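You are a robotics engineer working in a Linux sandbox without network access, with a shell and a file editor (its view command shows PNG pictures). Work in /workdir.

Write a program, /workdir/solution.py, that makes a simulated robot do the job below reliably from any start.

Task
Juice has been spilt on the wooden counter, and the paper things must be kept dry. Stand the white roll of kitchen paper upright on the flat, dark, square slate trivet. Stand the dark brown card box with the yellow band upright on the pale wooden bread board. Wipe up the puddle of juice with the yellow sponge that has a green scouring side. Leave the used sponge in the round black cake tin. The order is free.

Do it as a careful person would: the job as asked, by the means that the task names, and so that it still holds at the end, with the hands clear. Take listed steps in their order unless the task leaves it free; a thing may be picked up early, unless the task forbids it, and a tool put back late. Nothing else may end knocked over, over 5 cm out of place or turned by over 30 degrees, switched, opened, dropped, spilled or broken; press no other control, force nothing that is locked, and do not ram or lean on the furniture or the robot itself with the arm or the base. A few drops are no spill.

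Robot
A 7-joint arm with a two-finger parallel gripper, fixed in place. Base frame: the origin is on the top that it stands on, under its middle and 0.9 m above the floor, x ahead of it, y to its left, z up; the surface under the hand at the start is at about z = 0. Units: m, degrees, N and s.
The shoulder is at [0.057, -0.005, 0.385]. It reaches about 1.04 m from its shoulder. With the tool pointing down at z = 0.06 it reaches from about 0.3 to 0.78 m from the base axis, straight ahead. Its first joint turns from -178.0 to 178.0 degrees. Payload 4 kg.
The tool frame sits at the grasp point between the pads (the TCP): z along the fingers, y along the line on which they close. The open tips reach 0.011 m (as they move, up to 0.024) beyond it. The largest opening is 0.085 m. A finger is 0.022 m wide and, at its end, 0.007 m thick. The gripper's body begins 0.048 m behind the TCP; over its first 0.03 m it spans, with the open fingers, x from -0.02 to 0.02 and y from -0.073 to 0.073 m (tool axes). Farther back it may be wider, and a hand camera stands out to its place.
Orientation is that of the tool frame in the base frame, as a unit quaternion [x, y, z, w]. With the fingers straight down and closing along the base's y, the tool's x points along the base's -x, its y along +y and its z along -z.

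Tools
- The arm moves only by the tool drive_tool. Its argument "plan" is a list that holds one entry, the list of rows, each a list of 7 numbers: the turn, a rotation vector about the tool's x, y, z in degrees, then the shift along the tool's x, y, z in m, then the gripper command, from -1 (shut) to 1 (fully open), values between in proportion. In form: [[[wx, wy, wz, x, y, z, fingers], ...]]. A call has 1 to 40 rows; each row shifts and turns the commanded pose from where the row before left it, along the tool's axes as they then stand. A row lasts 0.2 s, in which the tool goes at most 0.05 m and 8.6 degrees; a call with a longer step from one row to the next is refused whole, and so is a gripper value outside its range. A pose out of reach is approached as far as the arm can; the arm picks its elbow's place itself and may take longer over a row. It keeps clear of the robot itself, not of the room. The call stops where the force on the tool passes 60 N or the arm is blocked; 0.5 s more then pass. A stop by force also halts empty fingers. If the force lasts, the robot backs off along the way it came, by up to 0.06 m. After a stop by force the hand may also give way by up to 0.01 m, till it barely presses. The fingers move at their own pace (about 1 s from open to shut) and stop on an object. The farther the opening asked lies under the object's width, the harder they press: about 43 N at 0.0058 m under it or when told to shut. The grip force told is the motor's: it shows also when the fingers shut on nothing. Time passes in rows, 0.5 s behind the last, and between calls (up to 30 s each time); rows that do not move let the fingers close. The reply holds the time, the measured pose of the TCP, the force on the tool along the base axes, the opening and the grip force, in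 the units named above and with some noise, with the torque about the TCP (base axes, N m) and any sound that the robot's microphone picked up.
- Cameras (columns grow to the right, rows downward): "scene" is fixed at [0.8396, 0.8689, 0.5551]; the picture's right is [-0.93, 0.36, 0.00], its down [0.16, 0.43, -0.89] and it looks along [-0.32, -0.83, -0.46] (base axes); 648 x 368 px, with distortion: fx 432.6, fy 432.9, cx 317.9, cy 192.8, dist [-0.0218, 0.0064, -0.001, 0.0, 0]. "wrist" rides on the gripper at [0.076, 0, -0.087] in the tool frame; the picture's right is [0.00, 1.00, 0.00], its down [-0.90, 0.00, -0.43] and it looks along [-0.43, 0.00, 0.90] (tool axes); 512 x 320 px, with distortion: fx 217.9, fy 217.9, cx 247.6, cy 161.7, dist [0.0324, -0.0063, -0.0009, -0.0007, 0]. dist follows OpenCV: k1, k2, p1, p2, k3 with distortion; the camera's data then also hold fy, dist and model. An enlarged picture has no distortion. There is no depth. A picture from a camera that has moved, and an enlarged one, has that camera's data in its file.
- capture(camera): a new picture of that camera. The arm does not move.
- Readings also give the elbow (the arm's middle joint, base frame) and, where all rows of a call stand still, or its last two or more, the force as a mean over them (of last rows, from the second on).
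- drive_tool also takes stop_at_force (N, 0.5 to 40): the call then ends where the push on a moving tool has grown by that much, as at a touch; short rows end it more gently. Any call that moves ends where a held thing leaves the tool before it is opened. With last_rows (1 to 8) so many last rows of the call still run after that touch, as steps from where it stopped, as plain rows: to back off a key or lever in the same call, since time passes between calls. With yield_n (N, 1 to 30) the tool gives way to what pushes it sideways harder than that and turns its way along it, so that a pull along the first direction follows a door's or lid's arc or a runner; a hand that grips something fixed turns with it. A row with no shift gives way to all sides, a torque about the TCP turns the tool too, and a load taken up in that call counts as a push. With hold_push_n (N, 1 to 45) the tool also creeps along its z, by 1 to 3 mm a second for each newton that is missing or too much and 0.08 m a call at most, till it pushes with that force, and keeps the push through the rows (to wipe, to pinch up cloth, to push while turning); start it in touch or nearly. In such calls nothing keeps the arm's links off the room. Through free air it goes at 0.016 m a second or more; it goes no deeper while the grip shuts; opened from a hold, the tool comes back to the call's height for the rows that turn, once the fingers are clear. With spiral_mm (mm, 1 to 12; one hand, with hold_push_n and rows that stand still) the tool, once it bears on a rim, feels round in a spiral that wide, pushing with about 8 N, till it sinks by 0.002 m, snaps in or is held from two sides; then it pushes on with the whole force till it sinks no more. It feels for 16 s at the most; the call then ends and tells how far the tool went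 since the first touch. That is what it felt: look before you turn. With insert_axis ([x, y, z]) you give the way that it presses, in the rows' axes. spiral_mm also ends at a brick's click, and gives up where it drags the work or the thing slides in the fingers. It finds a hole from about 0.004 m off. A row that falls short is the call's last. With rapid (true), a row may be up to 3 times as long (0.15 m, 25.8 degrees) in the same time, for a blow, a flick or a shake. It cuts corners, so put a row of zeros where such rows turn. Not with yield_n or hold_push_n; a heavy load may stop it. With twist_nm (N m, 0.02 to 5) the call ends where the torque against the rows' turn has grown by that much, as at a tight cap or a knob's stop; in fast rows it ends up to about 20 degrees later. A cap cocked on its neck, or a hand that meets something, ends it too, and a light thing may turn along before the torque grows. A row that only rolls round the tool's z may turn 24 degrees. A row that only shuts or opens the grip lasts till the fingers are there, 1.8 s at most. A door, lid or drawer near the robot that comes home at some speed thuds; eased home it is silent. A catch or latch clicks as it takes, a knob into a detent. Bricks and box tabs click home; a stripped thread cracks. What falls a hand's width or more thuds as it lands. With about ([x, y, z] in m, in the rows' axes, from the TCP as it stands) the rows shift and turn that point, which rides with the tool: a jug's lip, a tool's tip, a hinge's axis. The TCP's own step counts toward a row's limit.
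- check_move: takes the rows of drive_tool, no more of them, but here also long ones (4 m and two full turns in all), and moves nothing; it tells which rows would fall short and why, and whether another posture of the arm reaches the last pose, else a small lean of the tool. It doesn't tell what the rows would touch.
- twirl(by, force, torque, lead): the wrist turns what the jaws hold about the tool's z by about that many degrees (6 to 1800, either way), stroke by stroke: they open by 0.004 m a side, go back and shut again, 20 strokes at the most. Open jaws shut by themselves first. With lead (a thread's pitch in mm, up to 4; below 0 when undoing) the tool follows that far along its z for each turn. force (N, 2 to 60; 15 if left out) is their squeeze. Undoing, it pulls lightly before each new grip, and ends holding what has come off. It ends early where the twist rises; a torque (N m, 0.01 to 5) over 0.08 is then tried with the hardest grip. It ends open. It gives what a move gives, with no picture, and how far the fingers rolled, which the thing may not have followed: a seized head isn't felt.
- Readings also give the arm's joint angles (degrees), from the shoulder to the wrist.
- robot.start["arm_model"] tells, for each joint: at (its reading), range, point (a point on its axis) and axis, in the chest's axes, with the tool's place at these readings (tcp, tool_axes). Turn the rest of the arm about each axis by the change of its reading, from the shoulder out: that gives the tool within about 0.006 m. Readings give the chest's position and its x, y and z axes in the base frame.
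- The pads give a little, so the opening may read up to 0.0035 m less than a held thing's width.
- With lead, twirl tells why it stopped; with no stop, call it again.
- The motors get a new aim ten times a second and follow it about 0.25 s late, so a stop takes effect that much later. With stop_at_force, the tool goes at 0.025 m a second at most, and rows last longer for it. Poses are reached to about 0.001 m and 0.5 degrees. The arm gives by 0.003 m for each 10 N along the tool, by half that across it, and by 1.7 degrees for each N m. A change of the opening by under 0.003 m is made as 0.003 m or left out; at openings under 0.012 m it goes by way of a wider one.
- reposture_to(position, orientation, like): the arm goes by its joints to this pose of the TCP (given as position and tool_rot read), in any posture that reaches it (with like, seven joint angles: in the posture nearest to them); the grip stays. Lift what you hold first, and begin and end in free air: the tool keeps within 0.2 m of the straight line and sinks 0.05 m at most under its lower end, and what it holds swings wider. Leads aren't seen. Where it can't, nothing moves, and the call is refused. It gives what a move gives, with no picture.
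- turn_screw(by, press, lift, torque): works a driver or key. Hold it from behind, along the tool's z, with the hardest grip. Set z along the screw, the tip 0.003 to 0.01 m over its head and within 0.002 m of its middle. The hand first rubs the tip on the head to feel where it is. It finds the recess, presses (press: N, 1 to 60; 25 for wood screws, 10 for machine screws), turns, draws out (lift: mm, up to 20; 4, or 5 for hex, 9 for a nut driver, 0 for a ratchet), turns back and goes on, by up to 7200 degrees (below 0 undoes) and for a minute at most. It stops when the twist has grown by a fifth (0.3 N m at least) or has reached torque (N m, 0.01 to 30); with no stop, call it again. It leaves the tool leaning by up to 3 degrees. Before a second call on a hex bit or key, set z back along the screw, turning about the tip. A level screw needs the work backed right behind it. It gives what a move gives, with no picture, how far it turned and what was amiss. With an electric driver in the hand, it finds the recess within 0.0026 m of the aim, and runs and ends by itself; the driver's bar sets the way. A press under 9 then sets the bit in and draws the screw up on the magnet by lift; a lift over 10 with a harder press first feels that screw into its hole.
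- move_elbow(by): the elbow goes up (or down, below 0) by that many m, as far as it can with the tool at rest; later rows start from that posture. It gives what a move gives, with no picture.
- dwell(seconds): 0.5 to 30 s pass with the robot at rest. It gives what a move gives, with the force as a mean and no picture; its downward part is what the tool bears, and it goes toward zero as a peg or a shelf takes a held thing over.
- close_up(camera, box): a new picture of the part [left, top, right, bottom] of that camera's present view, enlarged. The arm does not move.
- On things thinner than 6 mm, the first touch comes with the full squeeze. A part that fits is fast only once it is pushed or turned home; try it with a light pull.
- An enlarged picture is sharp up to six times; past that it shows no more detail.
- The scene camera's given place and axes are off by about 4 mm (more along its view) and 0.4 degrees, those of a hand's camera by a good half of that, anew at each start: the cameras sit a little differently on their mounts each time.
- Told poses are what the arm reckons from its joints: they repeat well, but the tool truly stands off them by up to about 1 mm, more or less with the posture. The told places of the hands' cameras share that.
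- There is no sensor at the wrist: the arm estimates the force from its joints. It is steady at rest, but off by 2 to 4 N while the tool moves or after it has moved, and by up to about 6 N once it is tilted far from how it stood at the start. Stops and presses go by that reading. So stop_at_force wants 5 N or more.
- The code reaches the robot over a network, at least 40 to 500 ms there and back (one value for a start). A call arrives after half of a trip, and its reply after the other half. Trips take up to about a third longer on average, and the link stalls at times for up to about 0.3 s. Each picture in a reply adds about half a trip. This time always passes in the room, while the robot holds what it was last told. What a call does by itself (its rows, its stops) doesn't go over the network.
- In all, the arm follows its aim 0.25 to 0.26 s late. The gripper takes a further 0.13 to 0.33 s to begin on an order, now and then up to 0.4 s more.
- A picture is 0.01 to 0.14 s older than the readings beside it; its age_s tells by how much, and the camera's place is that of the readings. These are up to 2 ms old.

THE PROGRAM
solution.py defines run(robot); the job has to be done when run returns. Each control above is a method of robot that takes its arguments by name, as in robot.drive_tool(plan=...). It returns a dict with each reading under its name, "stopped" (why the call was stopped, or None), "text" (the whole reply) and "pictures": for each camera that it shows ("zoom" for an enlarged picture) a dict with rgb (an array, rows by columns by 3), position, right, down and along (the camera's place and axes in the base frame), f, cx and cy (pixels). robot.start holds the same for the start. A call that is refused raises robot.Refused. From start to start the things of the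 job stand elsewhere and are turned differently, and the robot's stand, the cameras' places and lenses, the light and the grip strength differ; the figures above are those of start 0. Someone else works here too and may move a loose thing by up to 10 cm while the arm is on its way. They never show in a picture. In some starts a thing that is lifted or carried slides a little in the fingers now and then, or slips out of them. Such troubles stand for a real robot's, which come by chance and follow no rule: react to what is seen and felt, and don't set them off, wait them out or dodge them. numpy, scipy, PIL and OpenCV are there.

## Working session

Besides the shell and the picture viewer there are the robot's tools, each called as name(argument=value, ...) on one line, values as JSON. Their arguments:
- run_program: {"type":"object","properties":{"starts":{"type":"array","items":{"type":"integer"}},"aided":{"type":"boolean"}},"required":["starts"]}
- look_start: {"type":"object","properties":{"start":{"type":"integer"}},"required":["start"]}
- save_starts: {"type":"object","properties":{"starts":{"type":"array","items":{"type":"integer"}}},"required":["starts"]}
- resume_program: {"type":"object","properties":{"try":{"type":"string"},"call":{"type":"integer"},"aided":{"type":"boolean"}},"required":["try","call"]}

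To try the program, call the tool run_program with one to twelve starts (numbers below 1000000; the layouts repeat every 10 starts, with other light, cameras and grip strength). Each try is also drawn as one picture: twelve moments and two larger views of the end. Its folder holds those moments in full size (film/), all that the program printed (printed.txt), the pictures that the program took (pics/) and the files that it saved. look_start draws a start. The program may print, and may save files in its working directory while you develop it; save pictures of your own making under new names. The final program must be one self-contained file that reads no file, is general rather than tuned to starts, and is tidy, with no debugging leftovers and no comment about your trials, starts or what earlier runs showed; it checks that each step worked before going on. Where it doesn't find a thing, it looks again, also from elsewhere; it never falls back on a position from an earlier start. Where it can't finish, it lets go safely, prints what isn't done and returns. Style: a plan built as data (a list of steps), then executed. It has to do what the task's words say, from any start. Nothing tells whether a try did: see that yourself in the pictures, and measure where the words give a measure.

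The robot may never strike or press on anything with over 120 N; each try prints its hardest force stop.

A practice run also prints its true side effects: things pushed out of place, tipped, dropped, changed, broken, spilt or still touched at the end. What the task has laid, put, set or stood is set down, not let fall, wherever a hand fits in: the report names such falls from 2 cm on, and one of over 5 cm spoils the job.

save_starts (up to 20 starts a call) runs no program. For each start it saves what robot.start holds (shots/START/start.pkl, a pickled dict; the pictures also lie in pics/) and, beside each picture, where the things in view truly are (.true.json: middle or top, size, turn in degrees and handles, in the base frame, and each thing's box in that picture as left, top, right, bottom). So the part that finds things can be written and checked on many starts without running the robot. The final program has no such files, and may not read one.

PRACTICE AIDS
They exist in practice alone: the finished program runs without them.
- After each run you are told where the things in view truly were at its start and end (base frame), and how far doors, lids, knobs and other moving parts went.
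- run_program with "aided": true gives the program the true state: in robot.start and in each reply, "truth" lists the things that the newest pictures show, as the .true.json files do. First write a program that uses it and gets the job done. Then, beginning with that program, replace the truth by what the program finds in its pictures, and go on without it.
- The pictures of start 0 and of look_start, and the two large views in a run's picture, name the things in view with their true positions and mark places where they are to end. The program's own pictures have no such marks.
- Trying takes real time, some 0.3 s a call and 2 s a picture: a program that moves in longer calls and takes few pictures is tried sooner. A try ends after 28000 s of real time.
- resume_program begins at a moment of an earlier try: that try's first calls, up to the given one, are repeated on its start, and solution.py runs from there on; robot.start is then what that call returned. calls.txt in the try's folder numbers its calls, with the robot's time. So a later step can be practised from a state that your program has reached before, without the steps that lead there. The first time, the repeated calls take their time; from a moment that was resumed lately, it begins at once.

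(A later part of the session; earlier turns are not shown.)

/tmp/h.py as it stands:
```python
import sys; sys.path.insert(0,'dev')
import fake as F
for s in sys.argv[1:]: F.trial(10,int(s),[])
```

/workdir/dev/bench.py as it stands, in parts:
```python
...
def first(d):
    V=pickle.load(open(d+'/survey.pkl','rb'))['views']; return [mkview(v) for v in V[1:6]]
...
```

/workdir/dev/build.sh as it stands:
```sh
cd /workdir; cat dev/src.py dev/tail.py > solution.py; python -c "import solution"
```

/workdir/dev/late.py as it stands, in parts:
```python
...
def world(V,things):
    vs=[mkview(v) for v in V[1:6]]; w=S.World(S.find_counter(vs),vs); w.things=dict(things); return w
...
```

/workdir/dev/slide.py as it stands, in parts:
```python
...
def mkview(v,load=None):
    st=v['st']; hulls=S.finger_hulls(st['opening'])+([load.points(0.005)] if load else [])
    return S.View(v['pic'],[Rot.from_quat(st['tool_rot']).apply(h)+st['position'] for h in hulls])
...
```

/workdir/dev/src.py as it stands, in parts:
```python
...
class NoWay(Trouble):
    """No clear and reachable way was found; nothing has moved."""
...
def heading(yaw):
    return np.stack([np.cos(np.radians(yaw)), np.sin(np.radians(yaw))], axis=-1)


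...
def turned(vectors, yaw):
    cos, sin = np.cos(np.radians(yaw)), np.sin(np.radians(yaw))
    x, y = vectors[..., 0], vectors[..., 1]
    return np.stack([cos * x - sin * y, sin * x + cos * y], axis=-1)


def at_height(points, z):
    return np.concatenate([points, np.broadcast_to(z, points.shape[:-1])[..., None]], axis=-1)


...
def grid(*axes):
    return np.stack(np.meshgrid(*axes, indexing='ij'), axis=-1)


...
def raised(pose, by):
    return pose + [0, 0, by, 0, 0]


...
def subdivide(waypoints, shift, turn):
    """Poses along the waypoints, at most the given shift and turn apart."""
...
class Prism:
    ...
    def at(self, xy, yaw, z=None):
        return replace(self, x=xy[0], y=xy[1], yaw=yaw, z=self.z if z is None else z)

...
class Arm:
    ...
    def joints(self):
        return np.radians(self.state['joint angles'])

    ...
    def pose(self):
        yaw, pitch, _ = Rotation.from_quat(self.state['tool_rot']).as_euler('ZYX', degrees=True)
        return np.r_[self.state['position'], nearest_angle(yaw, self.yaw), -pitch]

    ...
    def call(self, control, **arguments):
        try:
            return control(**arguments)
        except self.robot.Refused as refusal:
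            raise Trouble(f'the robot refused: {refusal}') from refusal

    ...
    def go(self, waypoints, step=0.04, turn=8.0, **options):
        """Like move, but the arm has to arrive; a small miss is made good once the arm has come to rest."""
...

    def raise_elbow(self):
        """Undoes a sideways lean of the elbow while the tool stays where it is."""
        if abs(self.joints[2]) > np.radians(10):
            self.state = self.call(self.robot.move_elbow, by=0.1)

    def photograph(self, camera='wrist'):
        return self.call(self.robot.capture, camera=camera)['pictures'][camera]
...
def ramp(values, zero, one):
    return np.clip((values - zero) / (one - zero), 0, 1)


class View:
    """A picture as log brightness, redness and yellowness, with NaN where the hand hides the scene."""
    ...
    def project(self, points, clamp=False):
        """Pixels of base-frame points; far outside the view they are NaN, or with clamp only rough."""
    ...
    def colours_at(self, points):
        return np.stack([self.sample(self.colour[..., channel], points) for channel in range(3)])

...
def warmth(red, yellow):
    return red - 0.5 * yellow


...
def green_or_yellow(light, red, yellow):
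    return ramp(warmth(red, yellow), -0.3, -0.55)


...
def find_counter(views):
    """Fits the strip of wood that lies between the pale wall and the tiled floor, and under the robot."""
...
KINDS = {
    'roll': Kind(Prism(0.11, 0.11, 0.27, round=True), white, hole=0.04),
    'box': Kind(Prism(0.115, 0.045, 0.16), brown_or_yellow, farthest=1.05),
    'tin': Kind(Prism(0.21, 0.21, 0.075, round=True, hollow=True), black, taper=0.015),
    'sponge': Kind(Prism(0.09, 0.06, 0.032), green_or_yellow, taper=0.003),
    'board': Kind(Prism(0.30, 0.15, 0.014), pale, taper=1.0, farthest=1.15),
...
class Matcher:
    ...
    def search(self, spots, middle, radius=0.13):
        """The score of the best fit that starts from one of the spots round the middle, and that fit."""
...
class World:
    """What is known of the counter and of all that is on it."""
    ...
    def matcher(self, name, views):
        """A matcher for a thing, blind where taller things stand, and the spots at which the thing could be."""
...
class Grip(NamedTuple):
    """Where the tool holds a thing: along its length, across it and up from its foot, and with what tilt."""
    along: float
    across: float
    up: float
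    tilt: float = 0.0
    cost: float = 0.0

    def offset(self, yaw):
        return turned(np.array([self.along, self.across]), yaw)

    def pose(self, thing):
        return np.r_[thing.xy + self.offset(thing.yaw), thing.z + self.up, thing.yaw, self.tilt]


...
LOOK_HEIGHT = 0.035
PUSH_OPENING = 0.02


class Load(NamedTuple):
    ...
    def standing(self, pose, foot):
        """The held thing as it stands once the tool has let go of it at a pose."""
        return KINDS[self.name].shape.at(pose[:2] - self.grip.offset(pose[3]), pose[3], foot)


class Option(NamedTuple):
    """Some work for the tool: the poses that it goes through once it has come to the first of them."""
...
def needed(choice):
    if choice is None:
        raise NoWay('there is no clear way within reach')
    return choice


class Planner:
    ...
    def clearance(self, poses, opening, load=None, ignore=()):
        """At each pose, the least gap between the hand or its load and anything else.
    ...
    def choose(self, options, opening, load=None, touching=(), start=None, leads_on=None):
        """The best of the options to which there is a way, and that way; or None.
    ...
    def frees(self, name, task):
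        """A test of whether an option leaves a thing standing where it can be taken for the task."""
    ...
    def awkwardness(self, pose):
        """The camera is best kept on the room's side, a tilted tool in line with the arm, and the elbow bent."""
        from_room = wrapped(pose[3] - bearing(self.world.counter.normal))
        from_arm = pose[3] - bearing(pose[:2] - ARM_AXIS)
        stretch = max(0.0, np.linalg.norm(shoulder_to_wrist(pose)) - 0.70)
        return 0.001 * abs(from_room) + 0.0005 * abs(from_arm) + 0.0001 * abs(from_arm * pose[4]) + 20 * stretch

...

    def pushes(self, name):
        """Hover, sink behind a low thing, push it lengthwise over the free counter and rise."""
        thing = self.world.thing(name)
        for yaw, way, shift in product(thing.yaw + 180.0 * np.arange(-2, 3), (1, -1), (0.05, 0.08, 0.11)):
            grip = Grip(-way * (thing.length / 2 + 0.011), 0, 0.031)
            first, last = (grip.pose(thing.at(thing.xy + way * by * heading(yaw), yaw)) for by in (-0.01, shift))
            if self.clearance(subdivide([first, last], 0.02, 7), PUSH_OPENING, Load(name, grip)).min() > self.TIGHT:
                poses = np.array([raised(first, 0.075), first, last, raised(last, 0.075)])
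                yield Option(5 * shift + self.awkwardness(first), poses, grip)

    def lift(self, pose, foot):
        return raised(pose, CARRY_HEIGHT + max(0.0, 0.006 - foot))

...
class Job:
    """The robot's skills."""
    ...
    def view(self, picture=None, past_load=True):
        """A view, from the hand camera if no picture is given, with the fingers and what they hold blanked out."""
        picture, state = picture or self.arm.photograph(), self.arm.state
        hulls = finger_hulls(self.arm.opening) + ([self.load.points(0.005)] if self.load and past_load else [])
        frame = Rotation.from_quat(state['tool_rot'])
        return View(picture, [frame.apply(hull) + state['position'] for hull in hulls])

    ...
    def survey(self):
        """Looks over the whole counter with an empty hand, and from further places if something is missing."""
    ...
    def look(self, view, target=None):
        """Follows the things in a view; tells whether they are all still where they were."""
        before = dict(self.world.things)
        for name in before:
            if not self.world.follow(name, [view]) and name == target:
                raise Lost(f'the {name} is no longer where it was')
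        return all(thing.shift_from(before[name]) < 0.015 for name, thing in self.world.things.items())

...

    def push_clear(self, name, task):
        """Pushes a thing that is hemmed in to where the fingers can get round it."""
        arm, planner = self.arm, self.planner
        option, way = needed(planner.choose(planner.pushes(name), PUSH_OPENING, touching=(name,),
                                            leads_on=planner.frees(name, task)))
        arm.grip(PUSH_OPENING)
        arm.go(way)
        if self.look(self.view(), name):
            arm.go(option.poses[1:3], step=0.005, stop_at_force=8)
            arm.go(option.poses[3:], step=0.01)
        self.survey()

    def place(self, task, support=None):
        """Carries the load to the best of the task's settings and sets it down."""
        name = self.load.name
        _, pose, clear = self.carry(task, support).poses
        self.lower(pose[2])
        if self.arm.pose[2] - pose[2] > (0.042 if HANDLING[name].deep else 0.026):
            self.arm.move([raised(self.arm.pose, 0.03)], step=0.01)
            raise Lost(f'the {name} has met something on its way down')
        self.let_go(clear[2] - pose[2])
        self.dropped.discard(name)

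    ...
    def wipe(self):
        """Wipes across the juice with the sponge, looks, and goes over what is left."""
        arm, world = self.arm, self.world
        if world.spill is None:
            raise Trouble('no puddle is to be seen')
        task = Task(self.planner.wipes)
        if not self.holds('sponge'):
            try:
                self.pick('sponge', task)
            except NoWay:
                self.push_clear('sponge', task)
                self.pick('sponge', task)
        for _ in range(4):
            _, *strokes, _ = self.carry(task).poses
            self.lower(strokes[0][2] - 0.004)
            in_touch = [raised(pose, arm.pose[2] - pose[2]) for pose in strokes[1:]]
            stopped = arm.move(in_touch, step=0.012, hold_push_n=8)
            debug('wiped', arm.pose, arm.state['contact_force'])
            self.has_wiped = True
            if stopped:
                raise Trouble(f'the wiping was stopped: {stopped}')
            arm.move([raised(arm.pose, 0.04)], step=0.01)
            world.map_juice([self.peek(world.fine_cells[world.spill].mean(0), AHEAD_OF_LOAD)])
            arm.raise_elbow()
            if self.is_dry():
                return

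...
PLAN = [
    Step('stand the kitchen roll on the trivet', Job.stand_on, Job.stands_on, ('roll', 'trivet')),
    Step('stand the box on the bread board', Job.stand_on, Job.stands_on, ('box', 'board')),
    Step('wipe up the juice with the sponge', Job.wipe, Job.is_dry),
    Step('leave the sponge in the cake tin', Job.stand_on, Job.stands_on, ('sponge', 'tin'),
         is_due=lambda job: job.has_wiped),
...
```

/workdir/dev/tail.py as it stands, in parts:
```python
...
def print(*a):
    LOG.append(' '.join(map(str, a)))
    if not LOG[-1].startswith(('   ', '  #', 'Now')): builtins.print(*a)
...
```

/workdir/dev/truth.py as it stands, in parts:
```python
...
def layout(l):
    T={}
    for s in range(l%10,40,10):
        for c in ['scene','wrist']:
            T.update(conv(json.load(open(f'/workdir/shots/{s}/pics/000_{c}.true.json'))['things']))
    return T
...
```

```bash
cd /workdir && for s in 2 7; do sed -n '/^Now/,$p' runs/026_start$s/log.txt | grep -v "locate [^s]\|choose" | head -62 | cut -c1-250; echo; done; grep -h -B1 "move_" runs/026_*/log.txt | cut -c1-250;  grep -h -B3 "#[0-9]* move_" runs/026_*/log.txt | cut -c1-250
```

```text
Now: wipe up the juice with the sponge
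  #16 drive t=41 [0.5474, 0.5596, 0.4011] [52.5, 37.7, 11.2, 64.3, -17.5, 44.5, 17.9] F [-0.2, -2.8, -0.7] op 0.0196 0.1  
  #17 drive t=45 [0.3995, 0.4011, 0.1054] [48.4, 50.2, -1.9, 89.5, 2.1, 40.5, 64.8] F [-0.9, -0.7, -0.7] op 0.0196 0.1  
  #18 picture 6 [(' roll', [0.568, 0.427, 0.135], -135.0, 0), ('y box', [0.296, 0.225, 0.08], -57.0, 0), ('ponge', [0.426, 0.34, 0.016], None, None)]
  #19 drive t=51 [0.4279, 0.3492, 0.031] [42.1, 57.0, -1.9, 93.5, 2.9, 29.5, 70.5] F [-1.3, -0.2, 0.3] op 0.0196 0.2  
  #20 drive t=54 [0.4261, 0.3462, 0.1055] [41.4, 48.3, -2.9, 94.4, 3.3, 37.4, 70.1] F [-0.2, -1.4, -1.2] op 0.0196 0.0  
  #21 drive t=57 [0.3329, 0.2491, 0.4498] [21.6, 9.8, -10.5, 89.7, -12.7, 83.8, 104.8] F [0.9, -0.5, -1.3] op 0.0196 0.0  
  #22 repos t=58 [0.3333, 0.2494, 0.4506] [29.0, 9.9, -1.2, 89.3, -14.5, 84.9, 106.6] F [-0.3, -1.3, -1.2] op 0.0196 0.0  
  #23 drive t=60 [0.3343, 0.249, 0.4502] [28.9, 9.9, -1.2, 89.3, -14.4, 84.9, 106.6] F [-0.6, -1.3, -0.8] op 0.0848 0.1  heard: thud
  #24 picture 7 [(' roll', [0.568, 0.427, 0.135], -135.0, 0), ('y box', [0.296, 0.225, 0.08], -57.0, 0), ('ponge', [0.409, 0.327, 0.016], None, None)]
  #25 drive t=61 [0.4327, 0.1356, 0.43] [22.2, 12.0, 3.2, 88.4, -0.9, 79.7, 116.3] F [-1.0, 1.1, -0.8] op 0.0848 0.1  
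  #26 picture 8 [(' roll', [0.568, 0.427, 0.135], -135.0, 0), ('y box', [0.296, 0.225, 0.08], -57.0, 0), ('ponge', [0.409, 0.327, 0.016], None, None)]
  #27 drive t=64 [0.5677, 0.2714, 0.4199] [29.5, 38.3, 3.3, 49.0, -1.8, 92.6, 108.1] F [-1.1, -1.4, -0.2] op 0.0848 0.1  
  #28 picture 9 [(' roll', [0.568, 0.427, 0.135], -135.0, 0), ('y box', [0.296, 0.225, 0.08], -57.0, 0), ('ponge', [0.409, 0.327, 0.016], None, None)]
  #29 drive t=66 [0.4756, 0.4051, 0.4297] [36.9, 40.5, -2.6, 44.5, -10.3, 96.4, 95.1] F [-0.6, -1.8, -0.3] op 0.0848 0.0  
  #30 picture 10 [(' roll', [0.568, 0.427, 0.135], -135.0, 0), ('y box', [0.296, 0.225, 0.08], -57.0, 0), ('ponge', [0.409, 0.327, 0.016], None, None)]
  #31 drive t=69 [0.5468, 0.5603, 0.4013] [54.9, 37.9, 16.0, 64.4, -21.9, 45.3, 20.5] F [-0.2, -3.0, -0.5] op 0.0848 0.1  
  #32 repos t=71 [0.5462, 0.5605, 0.4007] [47.1, 37.9, 0.0, 63.5, -6.3, 44.3, 11.0] F [0.1, -3.1, -1.4] op 0.0848 0.1  
  #33 picture 11 [(' roll', [0.568, 0.427, 0.135], -135.0, 0), ('y box', [0.296, 0.225, 0.08], -57.0, 0), ('ponge', [0.409, 0.327, 0.016], None, None)]
    locate sponge 0.26 (1.00) [  0.412   0.328   0.    168.09 ]
    locate sponge 0.26 (0.85) [  0.412   0.328   0.    168.09 ]
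  #34 drive t=78 [0.3982, 0.4672, 0.4194] [47.5, 39.4, -16.2, 48.6, 10.4, 92.8, 75.5] F [-0.2, -0.1, -1.4] op 0.0848 0.1  
  #35 repos t=79 [0.3977, 0.468, 0.4207] [53.5, 38.7, -1.4, 48.2, 0.9, 93.0, 80.5] F [-1.3, -1.7, -0.2] op 0.0848 0.1  
  #36 picture 12 [(' roll', [0.568, 0.427, 0.135], -135.0, 0), ('y box', [0.296, 0.225, 0.08], -57.0, 0), ('ponge', [0.409, 0.327, 0.016], None, None)]
  #37 drive t=81 [0.4618, 0.2634, 0.4899] [33.3, 23.3, 0.8, 61.5, -0.6, 95.0, 102.3] F [-1.5, 0.6, -0.9] op 0.0848 0.0  
  #38 picture 13 [(' roll', [0.568, 0.427, 0.135], -135.0, 0), ('y box', [0.296, 0.225, 0.08], -57.0, 0), ('ponge', [0.409, 0.327, 0.016], None, None)]
  #39 drive t=83 [0.2766, 0.3488, 0.4489] [52.6, 14.2, -7.4, 82.3, 2.1, 84.2, 74.8] F [0.5, -1.1, -1.9] op 0.0848 0.0  
  #40 picture 14 [(' roll', [0.568, 0.427, 0.135], -135.0, 0), ('y box', [0.296, 0.225, 0.08], -57.0, 0), ('ponge', [0.409, 0.327, 0.016], None, None)]
  #41 drive t=86 [0.2288, 0.2564, 0.2893] [48.8, 9.2, -8.7, 120.8, 1.9, 49.9, 76.7] F [0.1, -0.6, -1.1] op 0.0848 0.2  
  #42 picture 15 [(' roll', [0.568, 0.427, 0.135], -135.0, 0), ('y box', [0.296, 0.225, 0.08], -57.0, 0), ('ponge', [0.409, 0.327, 0.016], None, None)]
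    locate sponge 0.26 (0.85) [  0.412   0.329   0.    169.666]
  #43 drive t=92 [0.2287, 0.2564, 0.2896] [48.8, 9.1, -8.7, 120.8, 1.9, 50.0, 76.7] F [0.2, -0.6, -1.1] op 0.0848 0.1  
  Trouble: the sponge is not to be seen standing anywhere
  #44 drive t=94 [0.2293, 0.2556, 0.3404] [48.0, 4.7, -9.1, 114.8, 1.0, 60.4, 77.7] F [-0.4, -1.1, -2.4] op 0.0848 0.0  
  #45 drive t=96 [0.3342, 0.2498, 0.4492] [34.5, 10.0, 5.4, 89.4, -15.4, 85.2, 107.6] F [-0.4, -0.9, -1.2] op 0.0848 0.0  
  #46 drive t=97 [0.3339, 0.2499, 0.4489] [34.6, 10.0, 5.4, 89.5, -15.4, 85.1, 107.5] F [-0.4, -0.8, -1.1] op 0.0848 0.1  
  #47 picture 16 [(' roll', [0.568, 0.427, 0.135], -135.0, 0), ('y box', [0.296, 0.225, 0.08], -57.0, 0), ('ponge', [0.409, 0.327, 0.016], None, None)]
  #48 drive t=99 [0.4339, 0.1358, 0.4292] [27.4, 12.3, 9.7, 88.3, -2.1, 80.0, 117.5] F [-1.4, -1.1, -0.7] op 0.0848 0.1  
  #49 picture 17 [(' roll', [0.568, 0.427, 0.135], -135.0, 0), ('y box', [0.296, 0.225, 0.08], -57.0, 0), ('ponge', [0.409, 0.327, 0.016], None, None)]
  #50 drive t=101 [0.5666, 0.2708, 0.4208] [31.9, 38.0, 9.1, 49.5, -5.4, 92.7, 110.1] F [-1.0, -1.6, -0.1] op 0.0848 0.2  
  #51 picture 18 [(' roll', [0.568, 0.427, 0.135], -135.0, 0), ('y box', [0.296, 0.225, 0.08], -57.0, 0), ('ponge', [0.409, 0.327, 0.016], None, None)]
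  #52 drive t=103 [0.4758, 0.4051, 0.4308] [38.9, 40.3, 2.9, 44.7, -13.8, 96.7, 96.7] F [-0.5, -1.8, -0.6] op 0.0848 0.0  
  #53 picture 19 [(' roll', [0.568, 0.427, 0.135], -135.0, 0), ('y box', [0.296, 0.225, 0.08], -57.0, 0), ('ponge', [0.409, 0.327, 0.016], None, None)]
  #54 drive t=107 [0.5462, 0.5596, 0.4011] [57.4, 38.2, 21.0, 64.7, -26.6, 46.1, 23.2] F [1.1, -2.7, -0.8] op 0.0848 0.1  
  #55 repos t=108 [0.5463, 0.5605, 0.3997] [46.9, 37.8, -0.3, 64.1, -6.3, 43.4, 11.1] F [-0.2, -1.3, 0.2] op 0.0848 0.1  
  #56 picture 20 [(' roll', [0.568, 0.427, 0.135], -135.0, 0), ('y box', [0.296, 0.225, 0.08], -57.0, 0), ('ponge', [0.409, 0.327, 0.016], None, None)]
    locate sponge 0.27 (0.85) [  0.413   0.328   0.    169.109]
  #57 drive t=115 [0.3973, 0.4677, 0.421] [47.6, 39.7, -16.2, 47.9, 10.3, 93.5, 75.5] F [0.0, 0.5, -0.9] op 0.0848 0.0  
  #58 repos t=116 [0.3975, 0.4688, 0.4201] [53.8, 38.8, -0.8, 48.1, 0.5, 93.0, 80.6] F [-0.7, 1.9, -1.6] op 0.0848 0.0  
  #59 picture 21 [(' roll', [0.568, 0.427, 0.135], -135.0, 0), ('y box', [0.296, 0.225, 0.08], -57.0, 0), ('ponge', [0.409, 0.327, 0.016], None, None)]
  #60 drive t=118 [0.4608, 0.2624, 0.4899] [32.2, 23.2, -1.2, 61.7, 0.1, 95.0, 101.8] F [0.2, -0.6, -1.6] op 0.0848 0.1  
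  #61 picture 22 [(' roll', [0.568, 0.427, 0.135], -135.0, 0), ('y box', [0.296, 0.225, 0.08], -57.0, 0), ('ponge', [0.409, 0.327, 0.016], None, None)]
  #62 drive t=121 [0.2785, 0.3481, 0.4495] [52.9, 13.8, -6.5, 82.6, 1.8, 83.7, 75.4] F [0.0, -2.3, -2.1] op 0.0848 0.1  
  #63 picture 23 [(' roll', [0.568, 0.427, 0.135], -135.0, 0), ('y box', [0.296, 0.225, 0.08], -57.0, 0), ('ponge', [0.409, 0.327, 0.016], None, None)]
  #64 drive t=125 [0.2282, 0.2559, 0.2898] [49.7, 9.2, -7.9, 120.7, 1.9, 50.2, 76.2] F [-0.9, -0.1, 0.7] op 0.0848 0.0  
  #65 picture 24 [(' roll', [0.568, 0.427, 0.135], -135.0, 0), ('y box', [0.296, 0.225, 0.08], -57.0, 0), ('ponge', [0.409, 0.327, 0.016], None, None)]
    locate sponge 0.26 (0.85) [  0.412   0.328   0.    -10.117]
Now: wipe up the juice with the sponge
  #66 drive t=130 [0.2282, 0.2559, 0.2898] [49.7, 9.2, -7.9, 120.7, 1.9, 50.2, 76.2] F [-1.1, -0.1, 0.7] op 0.0848 0.0  
  Trouble: the sponge is not to be seen standing anywhere
  #67 drive t=133 [0.2278, 0.2566, 0.3403] [49.0, 4.7, -8.4, 114.8, 1.0, 60.5, 77.0] F [-0.4, -0.4, -1.0] op 0.0848 0.0  
  #68 drive t=134 [0.3349, 0.2491, 0.4499] [29.4, 10.0, -0.6, 89.3, -14.5, 84.8, 107.0] F [-0.8, -0.5, -0.3] op 0.0848 0.1  

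Now: wipe up the juice with the sponge
  #15 drive t=35 [0.8, 0.0152, 0.3983] [11.2, 38.8, 26.0, 65.2, -33.6, 47.6, 30.6] F [0.7, -1.2, -1.1] op 0.0199 0.0  
  #16 drive t=40 [0.4751, -0.0048, 0.1083] [6.3, 41.5, 10.2, 113.0, -15.1, 26.8, 85.1] F [0.3, -2.1, -1.0] op 0.0199 0.1  
  #17 picture 6 [(' roll', [0.704, -0.1, 0.135], 180.0, 0), ('y box', [0.319, -0.067, 0.08], 117.0, 0), ('ponge', [0.453, -0.066, 0.016], None, None)]
    locate sponge? 0.57 (0.25) [ 0.449 -0.07   0.    57.65 ]
  #18 drive t=47 [0.4546, -0.0616, 0.0319] [-6.5, 51.3, 3.7, 115.7, -12.8, 13.4, 91.4] F [1.2, -1.6, -0.3] op 0.0199 0.1  
  #19 drive t=50 [0.4549, -0.0623, 0.1054] [-3.2, 40.9, 8.4, 115.9, -13.5, 24.2, 92.0] F [-0.4, -0.2, -1.8] op 0.0199 0.2  
  #20 drive t=54 [0.428, -0.0538, 0.4499] [-9.6, 10.4, 13.0, 88.8, -16.3, 86.4, 114.4] F [0.8, -1.8, -0.4] op 0.0199 0.0  
  #21 repos t=56 [0.4296, -0.0546, 0.4493] [-19.7, 11.3, 0.8, 87.7, -14.3, 86.4, 112.0] F [0.2, -0.8, -1.3] op 0.0199 0.1  
  #22 drive t=58 [0.4305, -0.0548, 0.4497] [-19.6, 11.5, 0.9, 87.5, -14.3, 86.6, 112.0] F [1.2, -1.0, -1.4] op 0.0852 0.1  
  #23 picture 7 [(' roll', [0.704, -0.1, 0.135], 180.0, 0), ('y box', [0.319, -0.067, 0.08], 117.0, 0), ('ponge', [0.434, -0.116, 0.016], None, None)]
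  #24 drive t=60 [0.4199, -0.2049, 0.4305] [-25.5, 14.3, 5.7, 85.3, -1.3, 80.6, 121.2] F [-0.1, -0.3, -0.2] op 0.0852 0.1  
  #25 picture 8 [(' roll', [0.704, -0.1, 0.135], 180.0, 0), ('y box', [0.319, -0.067, 0.08], 117.0, 0), ('ponge', [0.434, -0.116, 0.016], None, None)]
  #26 drive t=63 [0.6094, -0.2044, 0.4199] [-19.0, 40.0, 3.8, 45.9, -2.4, 93.8, 111.7] F [-1.0, 0.3, 0.0] op 0.0852 0.0  
  #27 picture 9 [(' roll', [0.704, -0.1, 0.135], 180.0, 0), ('y box', [0.319, -0.067, 0.08], 117.0, 0), ('ponge', [0.434, -0.116, 0.016], None, None)]
  #28 drive t=66 [0.6402, -0.0463, 0.4308] [-11.5, 41.5, -1.8, 42.4, -10.5, 98.2, 99.1] F [0.2, -1.5, -0.5] op 0.0852 0.0  
  #29 picture 10 [(' roll', [0.704, -0.1, 0.135], 180.0, 0), ('y box', [0.319, -0.067, 0.08], 117.0, 0), ('ponge', [0.434, -0.116, 0.016], None, None)]
  #30 drive t=70 [0.7997, 0.0142, 0.3999] [6.0, 38.1, 15.8, 64.1, -24.3, 46.7, 24.9] F [0.2, -3.8, -2.0] op 0.0852 0.0  
  #31 repos t=72 [0.7997, 0.0154, 0.3996] [-2.5, 37.8, -1.7, 64.0, -8.1, 44.1, 15.7] F [2.0, -2.4, -1.7] op 0.0852 0.0  
  #32 picture 11 [(' roll', [0.704, -0.1, 0.135], 180.0, 0), ('y box', [0.319, -0.067, 0.08], 117.0, 0), ('ponge', [0.434, -0.116, 0.016], None, None)]
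    locate sponge 0.99 (1.00) [ 0.434 -0.117  0.    70.441]
  #33 drive t=75 [0.7998, 0.0153, 0.3997] [-2.6, 37.8, -1.7, 64.0, -8.1, 44.1, 15.7] F [2.0, -2.4, -1.6] op 0.0823 0.1  
  #34 drive t=81 [0.4384, -0.1061, 0.1046] [-22.2, 41.1, -8.9, 116.8, 14.9, 23.2, 72.0] F [-0.2, 0.1, -0.6] op 0.0823 0.1  
  #35 picture 12 [(' roll', [0.704, -0.1, 0.135], 180.0, 0), ('y box', [0.319, -0.067, 0.08], 117.0, 0), ('ponge', [0.434, -0.116, 0.016], None, None)]
    locate sponge? 1.00 (1.00) [ 0.437 -0.12   0.    70.441]
  #36 drive t=82 [0.4406, -0.109, 0.0688] [-21.2, 46.3, -7.2, 116.3, 16.3, 18.6, 71.5] F [-0.5, -1.8, -0.6] op 0.0823 0.0  
  #37 drive t=84 [0.4414, -0.1094, 0.0285] [-19.4, 52.0, -4.6, 116.1, 17.2, 12.4, 70.0] F [-0.2, -2.4, 0.4] op 0.0823 0.0  
  #38 drive t=86 [0.442, -0.1095, 0.0312] [-19.4, 51.6, -4.6, 116.2, 17.2, 12.6, 70.0] F [-1.4, -1.3, 4.0] op 0.0444 7.8  
  #39 drive t=88 [0.4407, -0.1092, 0.0611] [-21.0, 47.4, -6.7, 116.3, 16.8, 17.4, 70.5] F [-0.9, -2.6, -1.0] op 0.0461 6.3  
  #40 drive t=92 [0.4967, -0.0663, 0.0616] [-14.9, 49.9, -9.1, 107.2, 17.2, 24.5, 70.2] F [-1.3, -1.8, -0.6] op 0.0461 5.8  
  #41 picture 13 [(' roll', [0.704, -0.1, 0.135], 180.0, 0), ('y box', [0.319, -0.067, 0.08], 117.0, 0), ('ponge', [0.494, -0.075, 0.043], None, None)]
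  #42 drive t=96 [0.5665, -0.0144, 0.0636] [-9.7, 54.2, -12.6, 93.7, 17.9, 34.0, 72.5] F [-1.5, -2.2, -0.2] op 0.0461 5.2  
  #43 picture 14 [(' roll', [0.704, -0.1, 0.135], 180.0, 0), ('y box', [0.319, -0.067, 0.08], 117.0, 0), ('ponge', [0.566, -0.024, 0.044], None, None)]
  #44 drive t=101 [0.6363, 0.0389, 0.0642] [-3.5, 60.2, -14.0, 77.0, 17.5, 44.9, 76.9] F [-0.8, -2.8, -0.1] op 0.0461 5.7  
  #45 picture 15 [(' roll', [0.704, -0.1, 0.135], 180.0, 0), ('y box', [0.319, -0.067, 0.08], 117.0, 0), ('ponge', [0.636, 0.029, 0.045], None, None)]
  #46 drive t=104 [0.6381, 0.0384, 0.0316] [-3.1, 63.7, -13.3, 76.1, 18.2, 42.2, 76.5] F [-0.9, -0.2, 2.2] op 0.0463 6.4 stopped in row 11: the force on the tool changed by as much as was ask 
    touch [ 0.638  0.038  0.032 93.    -0.162]
  #47 drive t=109 [0.6416, 0.0542, 0.0256] [-1.7, 64.0, -13.2, 76.9, 18.9, 39.6, 74.9] F [5.7, -0.4, 6.2] op 0.0468 7.9  
    wiped [ 0.642  0.054  0.026 93.646 -0.13 ] [5.7, -0.4, 6.2]
  #48 drive t=111 [0.6356, 0.0534, 0.0583] [-2.6, 61.8, -14.9, 74.6, 17.6, 47.4, 76.5] F [-0.1, -0.8, -2.4] op 0.0461 6.2  
  #49 drive t=116 [0.6304, 0.034, 0.1749] [-0.7, 48.5, -7.4, 77.1, 6.8, 54.5, 47.8] F [-1.2, -1.8, -1.3] op 0.0461 5.8  
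  #50 picture 16 [(' roll', [0.704, -0.1, 0.135], 180.0, 0), ('y box', [0.319, -0.067, 0.08], 117.0, 0), ('ponge', [0.625, 0.026, 0.156], None, None)]
  #51 drive t=122 [0.6267, 0.0141, 0.2904] [1.9, 40.1, 1.4, 69.6, -1.1, 70.3, 17.8] F [-1.0, -1.3, -1.0] op 0.0461 5.7  
  #52 picture 17 [(' roll', [0.704, -0.1, 0.135], 180.0, 0), ('y box', [0.319, -0.067, 0.08], 117.0, 0), ('ponge', [0.618, 0.011, 0.272], None, None)]
  #53 picture 18 [(' roll', [0.704, -0.1, 0.135], 180.0, 0), ('y box', [0.319, -0.067, 0.08], 117.0, 0), ('ponge', [0.618, 0.011, 0.272], None, None)]
Now: leave the sponge in the cake tin
  #54 drive t=128 [0.5845, -0.0769, 0.2365] [-10.9, 38.9, -4.4, 83.3, 3.7, 57.8, 47.1] F [0.0, 0.7, -0.2] op 0.0461 5.6  
  #55 picture 19 [(' roll', [0.704, -0.1, 0.135], 180.0, 0), ('y box', [0.319, -0.067, 0.08], 117.0, 0), ('ponge', [0.577, -0.083, 0.218], None, None)]
  #56 drive t=133 [0.5443, -0.1685, 0.1822] [-26.0, 42.2, -10.8, 89.7, 9.4, 49.2, 76.8] F [0.5, 0.7, -1.0] op 0.0461 6.0  
  #57 picture 20 [(' roll', [0.704, -0.1, 0.135], 180.0, 0), ('y box', [0.319, -0.067, 0.08], 117.0, 0), ('ponge', [0.54, -0.177, 0.164], None, None)]
  #58 drive t=139 [0.5032, -0.2583, 0.128] [-40.3, 48.2, -16.5, 91.7, 18.1, 42.8, 104.5] F [-0.3, -1.1, -0.1] op 0.0461 5.8  
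  #59 picture 21 [(' roll', [0.704, -0.1, 0.135], 180.0, 0), ('y box', [0.319, -0.067, 0.08], 117.0, 0), ('ponge', [0.503, -0.268, 0.11], None, None)]
  #60 drive t=145 [0.5048, -0.2584, 0.0363] [-37.7, 57.8, -12.3, 91.9, 19.7, 32.3, 103.1] F [0.0, -0.8, 1.5] op 0.0463 5.9 stopped in row 25: the force on the tool changed by as much as was ask 
    touch [ 0.505 -0.258  0.036 88.865 -0.08 ]
  #61 drive t=146 [0.5044, -0.2587, 0.0358] [-37.8, 57.9, -12.3, 91.9, 19.8, 32.2, 103.2] F [0.1, -0.5, 1.8] op 0.0823 0.0  
  #62 drive t=149 [0.5038, -0.2588, 0.1481] [-40.5, 46.1, -16.8, 91.1, 17.1, 45.1, 105.3] F [-0.8, -1.2, -0.5] op 0.0823 0.2  
  #63 drive t=153 [0.4302, -0.0557, 0.4494] [-43.3, 13.6, -29.7, 86.7, -7.8, 85.0, 104.7] F [1.1, -2.7, 0.1] op 0.0823 0.1  
  #64 repos t=155 [0.4306, -0.0554, 0.4501] [-20.5, 11.5, -0.2, 87.4, -14.1, 86.5, 111.5] F [0.2, -1.2, -0.6] op 0.0823 0.0  
  #65 drive t=156 [0.4306, -0.0554, 0.45] [-20.5, 11.5, -0.3, 87.4, -14.0, 86.5, 111.5] F [0.2, -1.2, -0.6] op 0.0852 0.2  
  #66 picture 22 [(' roll', [0.704, -0.1, 0.135], 180.0, 0), ('y box', [0.319, -0.067, 0.08], 117.0, 0), ('ponge', [0.504, -0.269, 0.02], None, None)]
  #67 drive t=159 [0.4203, -0.2039, 0.4304] [-26.3, 14.1, 4.5, 85.6, -1.2, 80.2, 120.9] F [0.2, -0.8, -1.1] op 0.0852 0.1  
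  #68 picture 23 [(' roll', [0.704, -0.1, 0.135], 180.0, 0), ('y box', [0.319, -0.067, 0.08], 117.0, 0), ('ponge', [0.504, -0.269, 0.02], None, None)]

  #47 picture 17 [(' roll', [0.595, 0.441, 0.135], -47.0, 0), ('y box', [0.571, 0.156, 0.08], -13.0, 0), ('ponge', [0.458, 0.456, 0.27], None, None)]
  #48 move_ t=117 [0.4571, 0.4433, 0.2899] [53.0, 44.3, 11.0, 62.0, -8.2, 74.5, 38.7] F [-0.9, -1.0, -1.3] op 0.0467 5.1  out of reach, approached as far as the arm can: row 1
  #46 picture 16 [(' roll', [0.595, 0.441, 0.135], -47.0, 0), ('y box', [0.571, 0.156, 0.08], -13.0, 0), ('ponge', [0.458, 0.457, 0.27], None, None)]
    locate roll? 0.89 (0.42) [0.596 0.441 0.    0.   ]
  #47 picture 17 [(' roll', [0.595, 0.441, 0.135], -47.0, 0), ('y box', [0.571, 0.156, 0.08], -13.0, 0), ('ponge', [0.458, 0.456, 0.27], None, None)]
  #48 move_ t=117 [0.4571, 0.4433, 0.2899] [53.0, 44.3, 11.0, 62.0, -8.2, 74.5, 38.7] F [-0.9, -1.0, -1.3] op 0.0467 5.1  out of reach, approached as far as the arm can: row 1
```

View /workdir/runs/026_start2/film.png

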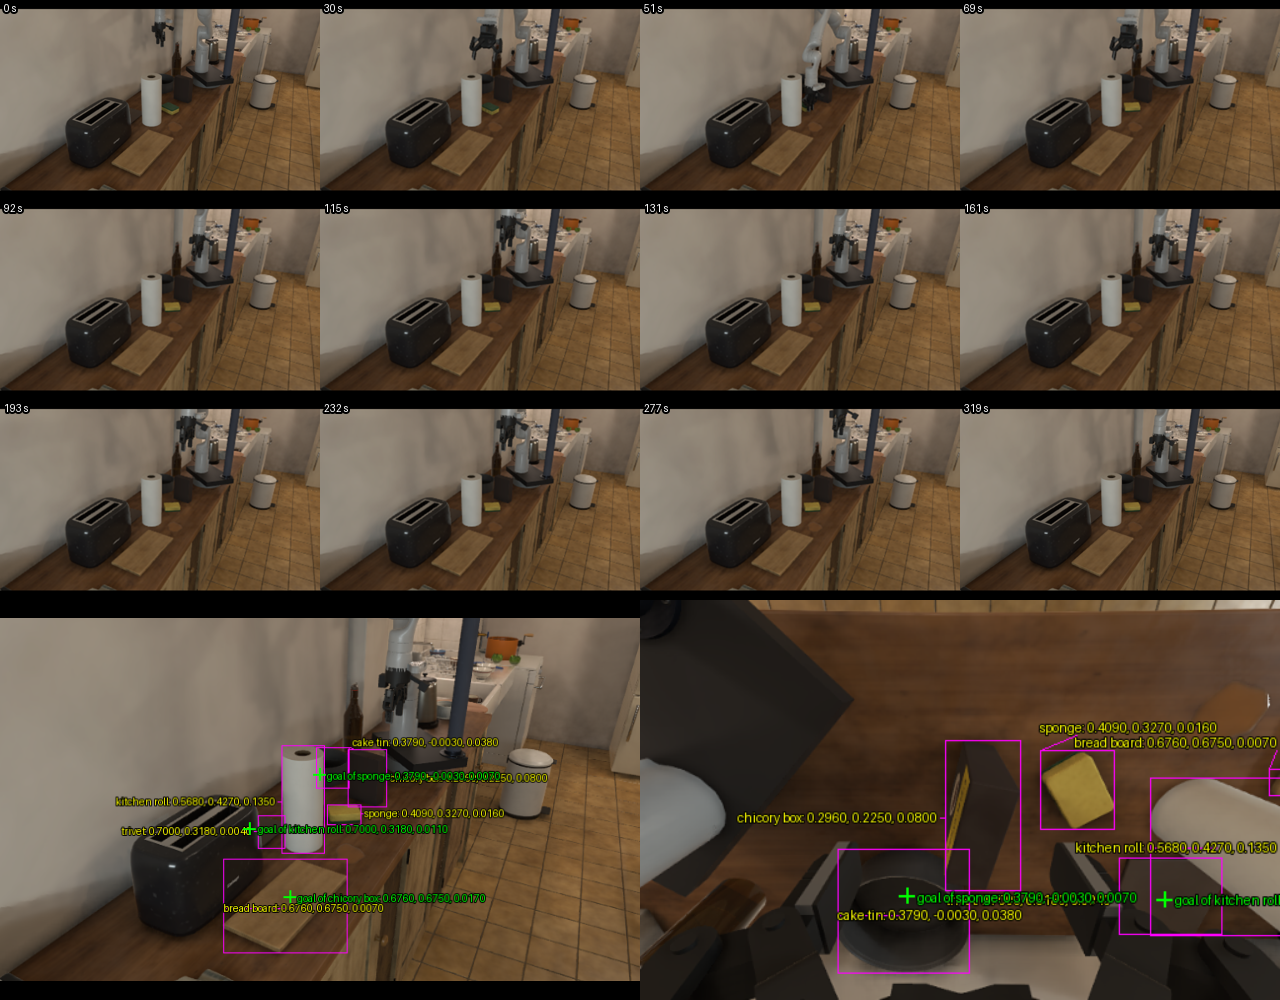

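```bash
cd /workdir && cat dev/bench.py | head -40; cat dev/bench2.py; cat > /tmp/c.py <<'EOF'
import sys,pickle; sys.path.insert(0,'dev')
import numpy as np, cv2, src as S
np.set_printoptions(precision=2,suppress=True,linewidth=200)
from bench import first
d='runs/026_start2'; R=pickle.load(open(d+'/survey.pkl','rb'))['views']; views=first(d); w=S.World(S.find_counter(views),views); print(w.wood)
ims=[]
for i in (7,8,9,10,12,13,14,15):
    v=S.View(R[i]['pic']); P=S.at_height(np.array([.409,.327])+S.grid([-.015,0,.015],[-.015,0,.015]).reshape(-1,2),.032)
    c=np.nanmedian(v.colours_at(P),axis=1)-w.wood; print(i,c,S.warmth(c[1],c[2]), v.camera['rgb'][tuple(v.project(P)[4].round().astype(int)[::-1])] if np.isfinite(c).all() else None)
for i in (1,2,3):
    v=S.View(R[i]['pic']); P=S.at_height(np.array([.426,.34])+S.grid([-.015,0,.015],[-.015,0,.015]).reshape(-1,2),.032)
    c=np.nanmedian(v.colours_at(P),axis=1)-w.wood; print('green',i,c,S.warmth(c[1],c[2]))
EOF
python /tmp/c.py
```

```text
"""first survey of each run: score at the true place, best score elsewhere, error"""
import sys,pickle,time; sys.path.insert(0,'dev')
import numpy as np, src as S, truth as TR
from slide import mkview
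np.set_printoptions(precision=3,suppress=True,linewidth=200)
def first(d):
    V=pickle.load(open(d+'/survey.pkl','rb'))['views']; return [mkview(v) for v in V[1:6]]
if __name__=='__main__':
  for d in sys.argv[1:]:
    views=first(d); w=S.World(S.find_counter(views),views); T=TR.layout(int(d.split('start')[1])); out=[]
    for k in S.KINDS:
        m,spots=w.matcher(k,views); m.expected=0.85; t=np.array([T[k][0],T[k][1],T[k][2]])
        st,f=m.fit(t); spots=spots[np.linalg.norm(spots-S.ARM_AXIS,axis=1)<S.KINDS[k].farthest]
        so,o=m.search(spots,S.ARM_AXIS,2); sf,ff=m.search(spots[np.linalg.norm(spots-t[:2],axis=1)>0.09],S.ARM_AXIS,2)
        if ff is not None and np.linalg.norm(ff.xy-t[:2])<0.025: sf=0
        e=np.linalg.norm(o.xy-t[:2])*1000
        out.append('%s %.2f/%.2f %2.0f%s'%(k,st,sf,e,'!' if e>12 else ' ')); w.things[k]=f
    print(d[-11:].rjust(11),' '.join(out),flush=True)
"""all surveys: score at the believed place, shift of the fit, best phantom"""
import sys,pickle,glob; sys.path.insert(0,'dev')
import numpy as np, cv2, src as S, late
from slide import mkview
np.set_printoptions(precision=2,suppress=True,linewidth=200)
def data(runs):
    for d in runs:
        V,res=late.surveys(d); bad=('017_start21' in d or '017_start27' in d)
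        if not res: continue
        pick=[res[0],res[-1]] if not '017' in d else res[:5]
        good={}
        for p,vs,T in pick:
            if bad and T['box'].z>0.01 and 'box' not in good: good['box']=T['box']
            T.update(good); yield d,p,V,vs,T
def bench(names,runs,phantom=True):
    R={k:[] for k in names}
    for d,p,V,vs,T in data(runs):
        w=late.world(V,T); views=[mkview(v) for v in vs]
        for k in names:
            if k not in T: continue
            t=T[k]; m,spots=w.matcher(k,views); m.expected=max(.6,m.share_in_view(t)); sc,f=m.fit(np.r_[t.xy,t.yaw]); ph=0
            if phantom:
                m.expected=.85; spots=spots[(np.linalg.norm(spots-S.ARM_AXIS,axis=1)<S.KINDS[k].farthest)&(np.linalg.norm(spots-t.xy,axis=1)>.09)]
                ph,o=m.search(spots,S.ARM_AXIS,2)
                if o is not None and np.linalg.norm(o.xy-t.xy)<.05: ph=0
            R[k].append((sc,f.shift_from(t)*1000,ph,'%s:%d'%(d[-11:],p)))
    for k,r in R.items():
        a=np.array([x[:3] for x in r]); print(k,len(r),'score',np.percentile(a[:,0],[0,5,25,50]),'shift',np.percentile(a[:,1],[50,95,100]),'phantom',np.percentile(a[:,2],[50,95,100]),[(x[3],round(x[0],2)) for x in sorted(r)[:4]],max(r,key=lambda x:x[2])[3],flush=True)
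RUNS=sorted(glob.glob('runs/01[567]*'))
if __name__=='__main__':
    bench(sys.argv[1].split(','),RUNS)
[3.897 0.386 0.452]
7 [ 0.856 -0.217  0.32 ] -0.37641895 [164 139  61]
8 [ 0.808 -0.21   0.319] -0.3698162 [154 129  56]
9 [ 0.887 -0.212  0.322] -0.3729249 [168 141  63]
10 [ 0.846 -0.209  0.327] -0.37206194 [164 136  60]
12 [ 0.79  -0.208  0.328] -0.37156934 [152 126  55]
13 [ 0.874 -0.209  0.32 ] -0.36883327 [167 141  62]
14 [ 0.772 -0.209  0.32 ] -0.3687054 [152 128  57]
15 [ 0.855 -0.216  0.322] -0.37701368 [163 137  60]
green 1 [-0.175 -0.935  0.077] -0.9734751
green 2 [-0.101 -0.936  0.078] -0.97532225
green 3 [-0.152 -0.923  0.096] -0.9708835
```

```bash
cd /workdir && cat > /tmp/c.py <<'EOF'
import sys,pickle,glob; sys.path.insert(0,'dev')
import numpy as np, cv2, src as S, truth as TR
np.set_printoptions(precision=3,suppress=True,linewidth=200)
from bench import first
from slide import mkview
tints={'old':S.green_or_yellow,'a':lambda l,r,y:S.ramp(r-y,-.3,-.48),'b':lambda l,r,y:S.ramp(r-y,-.27,-.43)}
runs=sorted(glob.glob('runs/02[1234]*'))[int(sys.argv[1])::2]
for n,t in tints.items():
    S.KINDS['sponge']=S.KINDS['sponge']._replace(tint=t)
    d='runs/026_start2'; R=pickle.load(open(d+'/survey.pkl','rb'))['views']; views=first(d); w=S.World(S.find_counter(views),views)
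    T=TR.layout(2); w.things={k:S.KINDS[k].shape.at(T[k][:2],T[k][2]) for k in S.KINDS if k!='sponge'}
    m,sp=w.matcher('sponge',[mkview(v) for v in R[7:12]]); m.expected=.85; print(n,'flipped',m.search(sp,S.ARM_AXIS,.85))
    A=[]
    for d in runs:
        try: views=first(d)
        except Exception as e: continue
        w=S.World(S.find_counter(views),views); T=TR.layout(int(d.split('start')[1])); w.things={k:S.KINDS[k].shape.at(T[k][:2],T[k][2]) for k in ('roll','box','tin')}
        m,sp=w.matcher('sponge',views); m.expected=.85; s,f=m.search(sp,S.ARM_AXIS,.85); p=np.array(T['sponge'][:2])
        ph,o=m.search(sp[np.linalg.norm(sp-p,axis=1)>.09],S.ARM_AXIS,.85); ph=0 if o is None or np.linalg.norm(o.xy-p)<.05 else ph
        A.append((s,np.linalg.norm(f.xy-p)*1000,ph))
    A=np.array(A); print(n,len(A),'score',np.percentile(A[:,0],[0,25,50]),'err',np.percentile(A[:,1],[50,90,100]),'phantom',np.percentile(A[:,2],[50,90,100]),flush=True)
EOF
ls runs | tail -50 | tr '\n' ' '; (python /tmp/c.py 0 > /tmp/f1.txt 2>&1 & python /tmp/c.py 1 > /tmp/f2.txt 2>&1; wait); echo; cut -c1-250 /tmp/f1.txt /tmp/f2.txt
```

```text
016_start50 016_start51 016_start52 016_start53 016_start54 016_start55 016_start56 016_start57 016_start58 016_start59 017_start20 017_start21 017_start22 017_start25 017_start27 017_start29 020_start8 021_start8 022_start102 022_start103 022_start128 022_start135 022_start138 022_start148 022_start152 022_start165 022_start168 022_start25 022_start27 022_start30 023_start165 023_start20 023_start21 023_start27 023_start29 023_start38 024_start165 024_start22 024_start23 024_start24 024_start26 024_start38 025_start2 025_start5 025_start6 025_start7 026_start2 026_start5 026_start7 026_start9 
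old flipped (np.float64(0.25908054163058597), Prism(length=0.09, width=0.06, height=0.032, round=False, hollow=False, x=np.float64(0.4122640687119409), y=np.float64(0.3284848480983376), z=0.0, yaw=np.float64(168.09014068289724)))
old 12 score [0.801 0.882 0.961] err [3.378 5.057 9.517] phantom [0.    0.011 0.033]
a flipped (np.float64(0.9094477538019419), Prism(length=0.09, width=0.06, height=0.032, round=False, hollow=False, x=np.float64(0.41043766184074815), y=np.float64(0.3261848480983377), z=0.0, yaw=np.float64(171.90985931710273)))
a 12 score [0.793 0.868 0.923] err [3.542 5.338 8.05 ] phantom [0.    0.043 0.115]
b flipped (np.float64(0.8682137584934633), Prism(length=0.09, width=0.06, height=0.032, round=False, hollow=False, x=np.float64(0.4107640687119409), y=np.float64(0.3261848480983376), z=0.0, yaw=np.float64(-7.639437268410976)))
b 12 score [0.744 0.816 0.887] err [3.336 5.987 6.507] phantom [0.    0.047 0.136]
old flipped (np.float64(0.25908054163058597), Prism(length=0.09, width=0.06, height=0.032, round=False, hollow=False, x=np.float64(0.4122640687119409), y=np.float64(0.3284848480983376), z=0.0, yaw=np.float64(168.09014068289724)))
old 12 score [0.782 0.896 0.982] err [4.382 6.579 7.998] phantom [0.    0.006 0.007]
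a flipped (np.float64(0.9094477538019419), Prism(length=0.09, width=0.06, height=0.032, round=False, hollow=False, x=np.float64(0.41043766184074815), y=np.float64(0.3261848480983377), z=0.0, yaw=np.float64(171.90985931710273)))
a 12 score [0.767 0.869 0.927] err [4.581 5.31  7.753] phantom [0.    0.048 0.084]
b flipped (np.float64(0.8682137584934633), Prism(length=0.09, width=0.06, height=0.032, round=False, hollow=False, x=np.float64(0.4107640687119409), y=np.float64(0.3261848480983376), z=0.0, yaw=np.float64(-7.639437268410976)))
b 12 score [0.703 0.833 0.933] err [4.322 6.414 7.663] phantom [0.    0.061 0.105]
```

```bash
cd /workdir && python - <<'EOF'
s = open('dev/src.py').read()
def rep(a, b):
    global s
    assert s.count(a) == 1, (s.count(a), a)
    s = s.replace(a, b)
rep("    return ramp(warmth(red, yellow), -0.3, -0.55)\n", "    return ramp(red - yellow, -0.3, -0.48)\n")
rep("""    def raise_elbow(self):
        \"\"\"Undoes a sideways lean of the elbow while the tool stays where it is.\"\"\"
        if abs(self.joints[2]) > np.radians(10):
            self.state = self.call(self.robot.move_elbow, by=0.1)

""", "")
rep("            arm.raise_elbow()\n", "")
rep("PUSH_OPENING = 0.02\n", "")
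rep("""    \"\"\"Where the tool holds a thing: along its length, across it and up from its foot, and with what tilt.\"\"\"
""", """    \"\"\"Where the tool meets a thing: along its length, across it and up from its foot, how tilted and how turned.\"\"\"
""")
rep("""    cost: float = 0.0

    def offset""", """    cost: float = 0.0
    turn: float = 0.0

    def offset""")
rep("thing.z + self.up, thing.yaw, self.tilt]", "thing.z + self.up, thing.yaw + self.turn, self.tilt]")
rep("""        return KINDS[self.name].shape.at(pose[:2] - self.grip.offset(pose[3]), pose[3], foot)
""", """        yaw = pose[3] - self.grip.turn
        return KINDS[self.name].shape.at(pose[:2] - self.grip.offset(yaw), yaw, foot)
""")
a = s.index("    def pushes(self, name):"); b = s.index("    def lift(self, pose, foot):")
s = s[:a] + '''    def pushes(self, name):
        """Hover, sink behind a low thing, push it lengthwise with the back of a shut finger, back off and rise."""
        thing = self.world.thing(name)
        for yaw, way, shift in product(thing.yaw + 180.0 * np.arange(-2, 3), (1, -1), (0.05, 0.08, 0.11)):
            grip = Grip(-way * (thing.length / 2 + 0.01), 0, 0.033, turn=90)
            behind, pushed, freed = (grip.pose(thing.at(thing.xy + way * by * heading(yaw), yaw))
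                                     for by in (-0.012, shift, shift - 0.015))
            if self.clearance(subdivide([behind, pushed], 0.02, 7), 0.0, Load(name, grip)).min() > self.TIGHT:
                poses = np.array([raised(behind, 0.075), behind, pushed, freed, raised(freed, 0.075)])
                yield Option(5 * shift + self.awkwardness(behind), poses, grip)

''' + s[b:]
a = s.index("    def push_clear("); b = s.index("    def place(self, task, support=None):")
s = s[:a] + '''    def push_clear(self, name, task):
        """Pushes a thing that is hemmed in to where the fingers can get round it."""
        arm, planner = self.arm, self.planner
        option, way = needed(planner.choose(planner.pushes(name), 0.0, None, (name,), None, planner.frees(name, task)))
        arm.grip(0.0)
        arm.go(way)
        if self.look(self.view(), name):
            arm.go(option.poses[1:], step=0.005, stop_at_force=8)
        self.survey()

''' + s[b:]
open('dev/src.py', 'w').write(s)
EOF
python /tmp/h.py 59 117 | sed 's/Trouble: there is no clear way within reach/NW/g' | cut -c1-220; for a in "0 4" "1 4"; do python dev/fake.py one $a | tail -1 | cut -c1-200; done
(cat dev/src.py dev/tail.py; cat <<'EOF'
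del PLAN[:2]
_pk = Job.pick; FIRST = [1]
def pk(self, name, task):
    if FIRST: FIRST.pop(); raise NoWay('test')
    return _pk(self, name, task)
Job.pick = pk
EOF
) > solution.py
```

```text
10 59 r0 b10 b48 s0 All done. [0, 0, 0] q2min 8 q3 34 q5 36 q7 143 rows 669 5s
10 117 r0 b20   NW   NW   NW   NW   NW   NW Not done: wipe up the juice with the sponge; leave the spong [0, 0, 166] q2min 6 q3 29 q5 29 q7 123 rows 1303 14s
0 4 r0 b0   Trouble: there is no clear way within reach   Trouble: there is no clear way within reach   Trouble: there is no clear way within reach   Trouble: there is no clear way within reach   Trou
1 4 r0 b20   Trouble: there is no clear way within reach   Trouble: there is no clear way within reach   Trouble: there is no clear way within reach   Trouble: there is no clear way within reach   Tro
```

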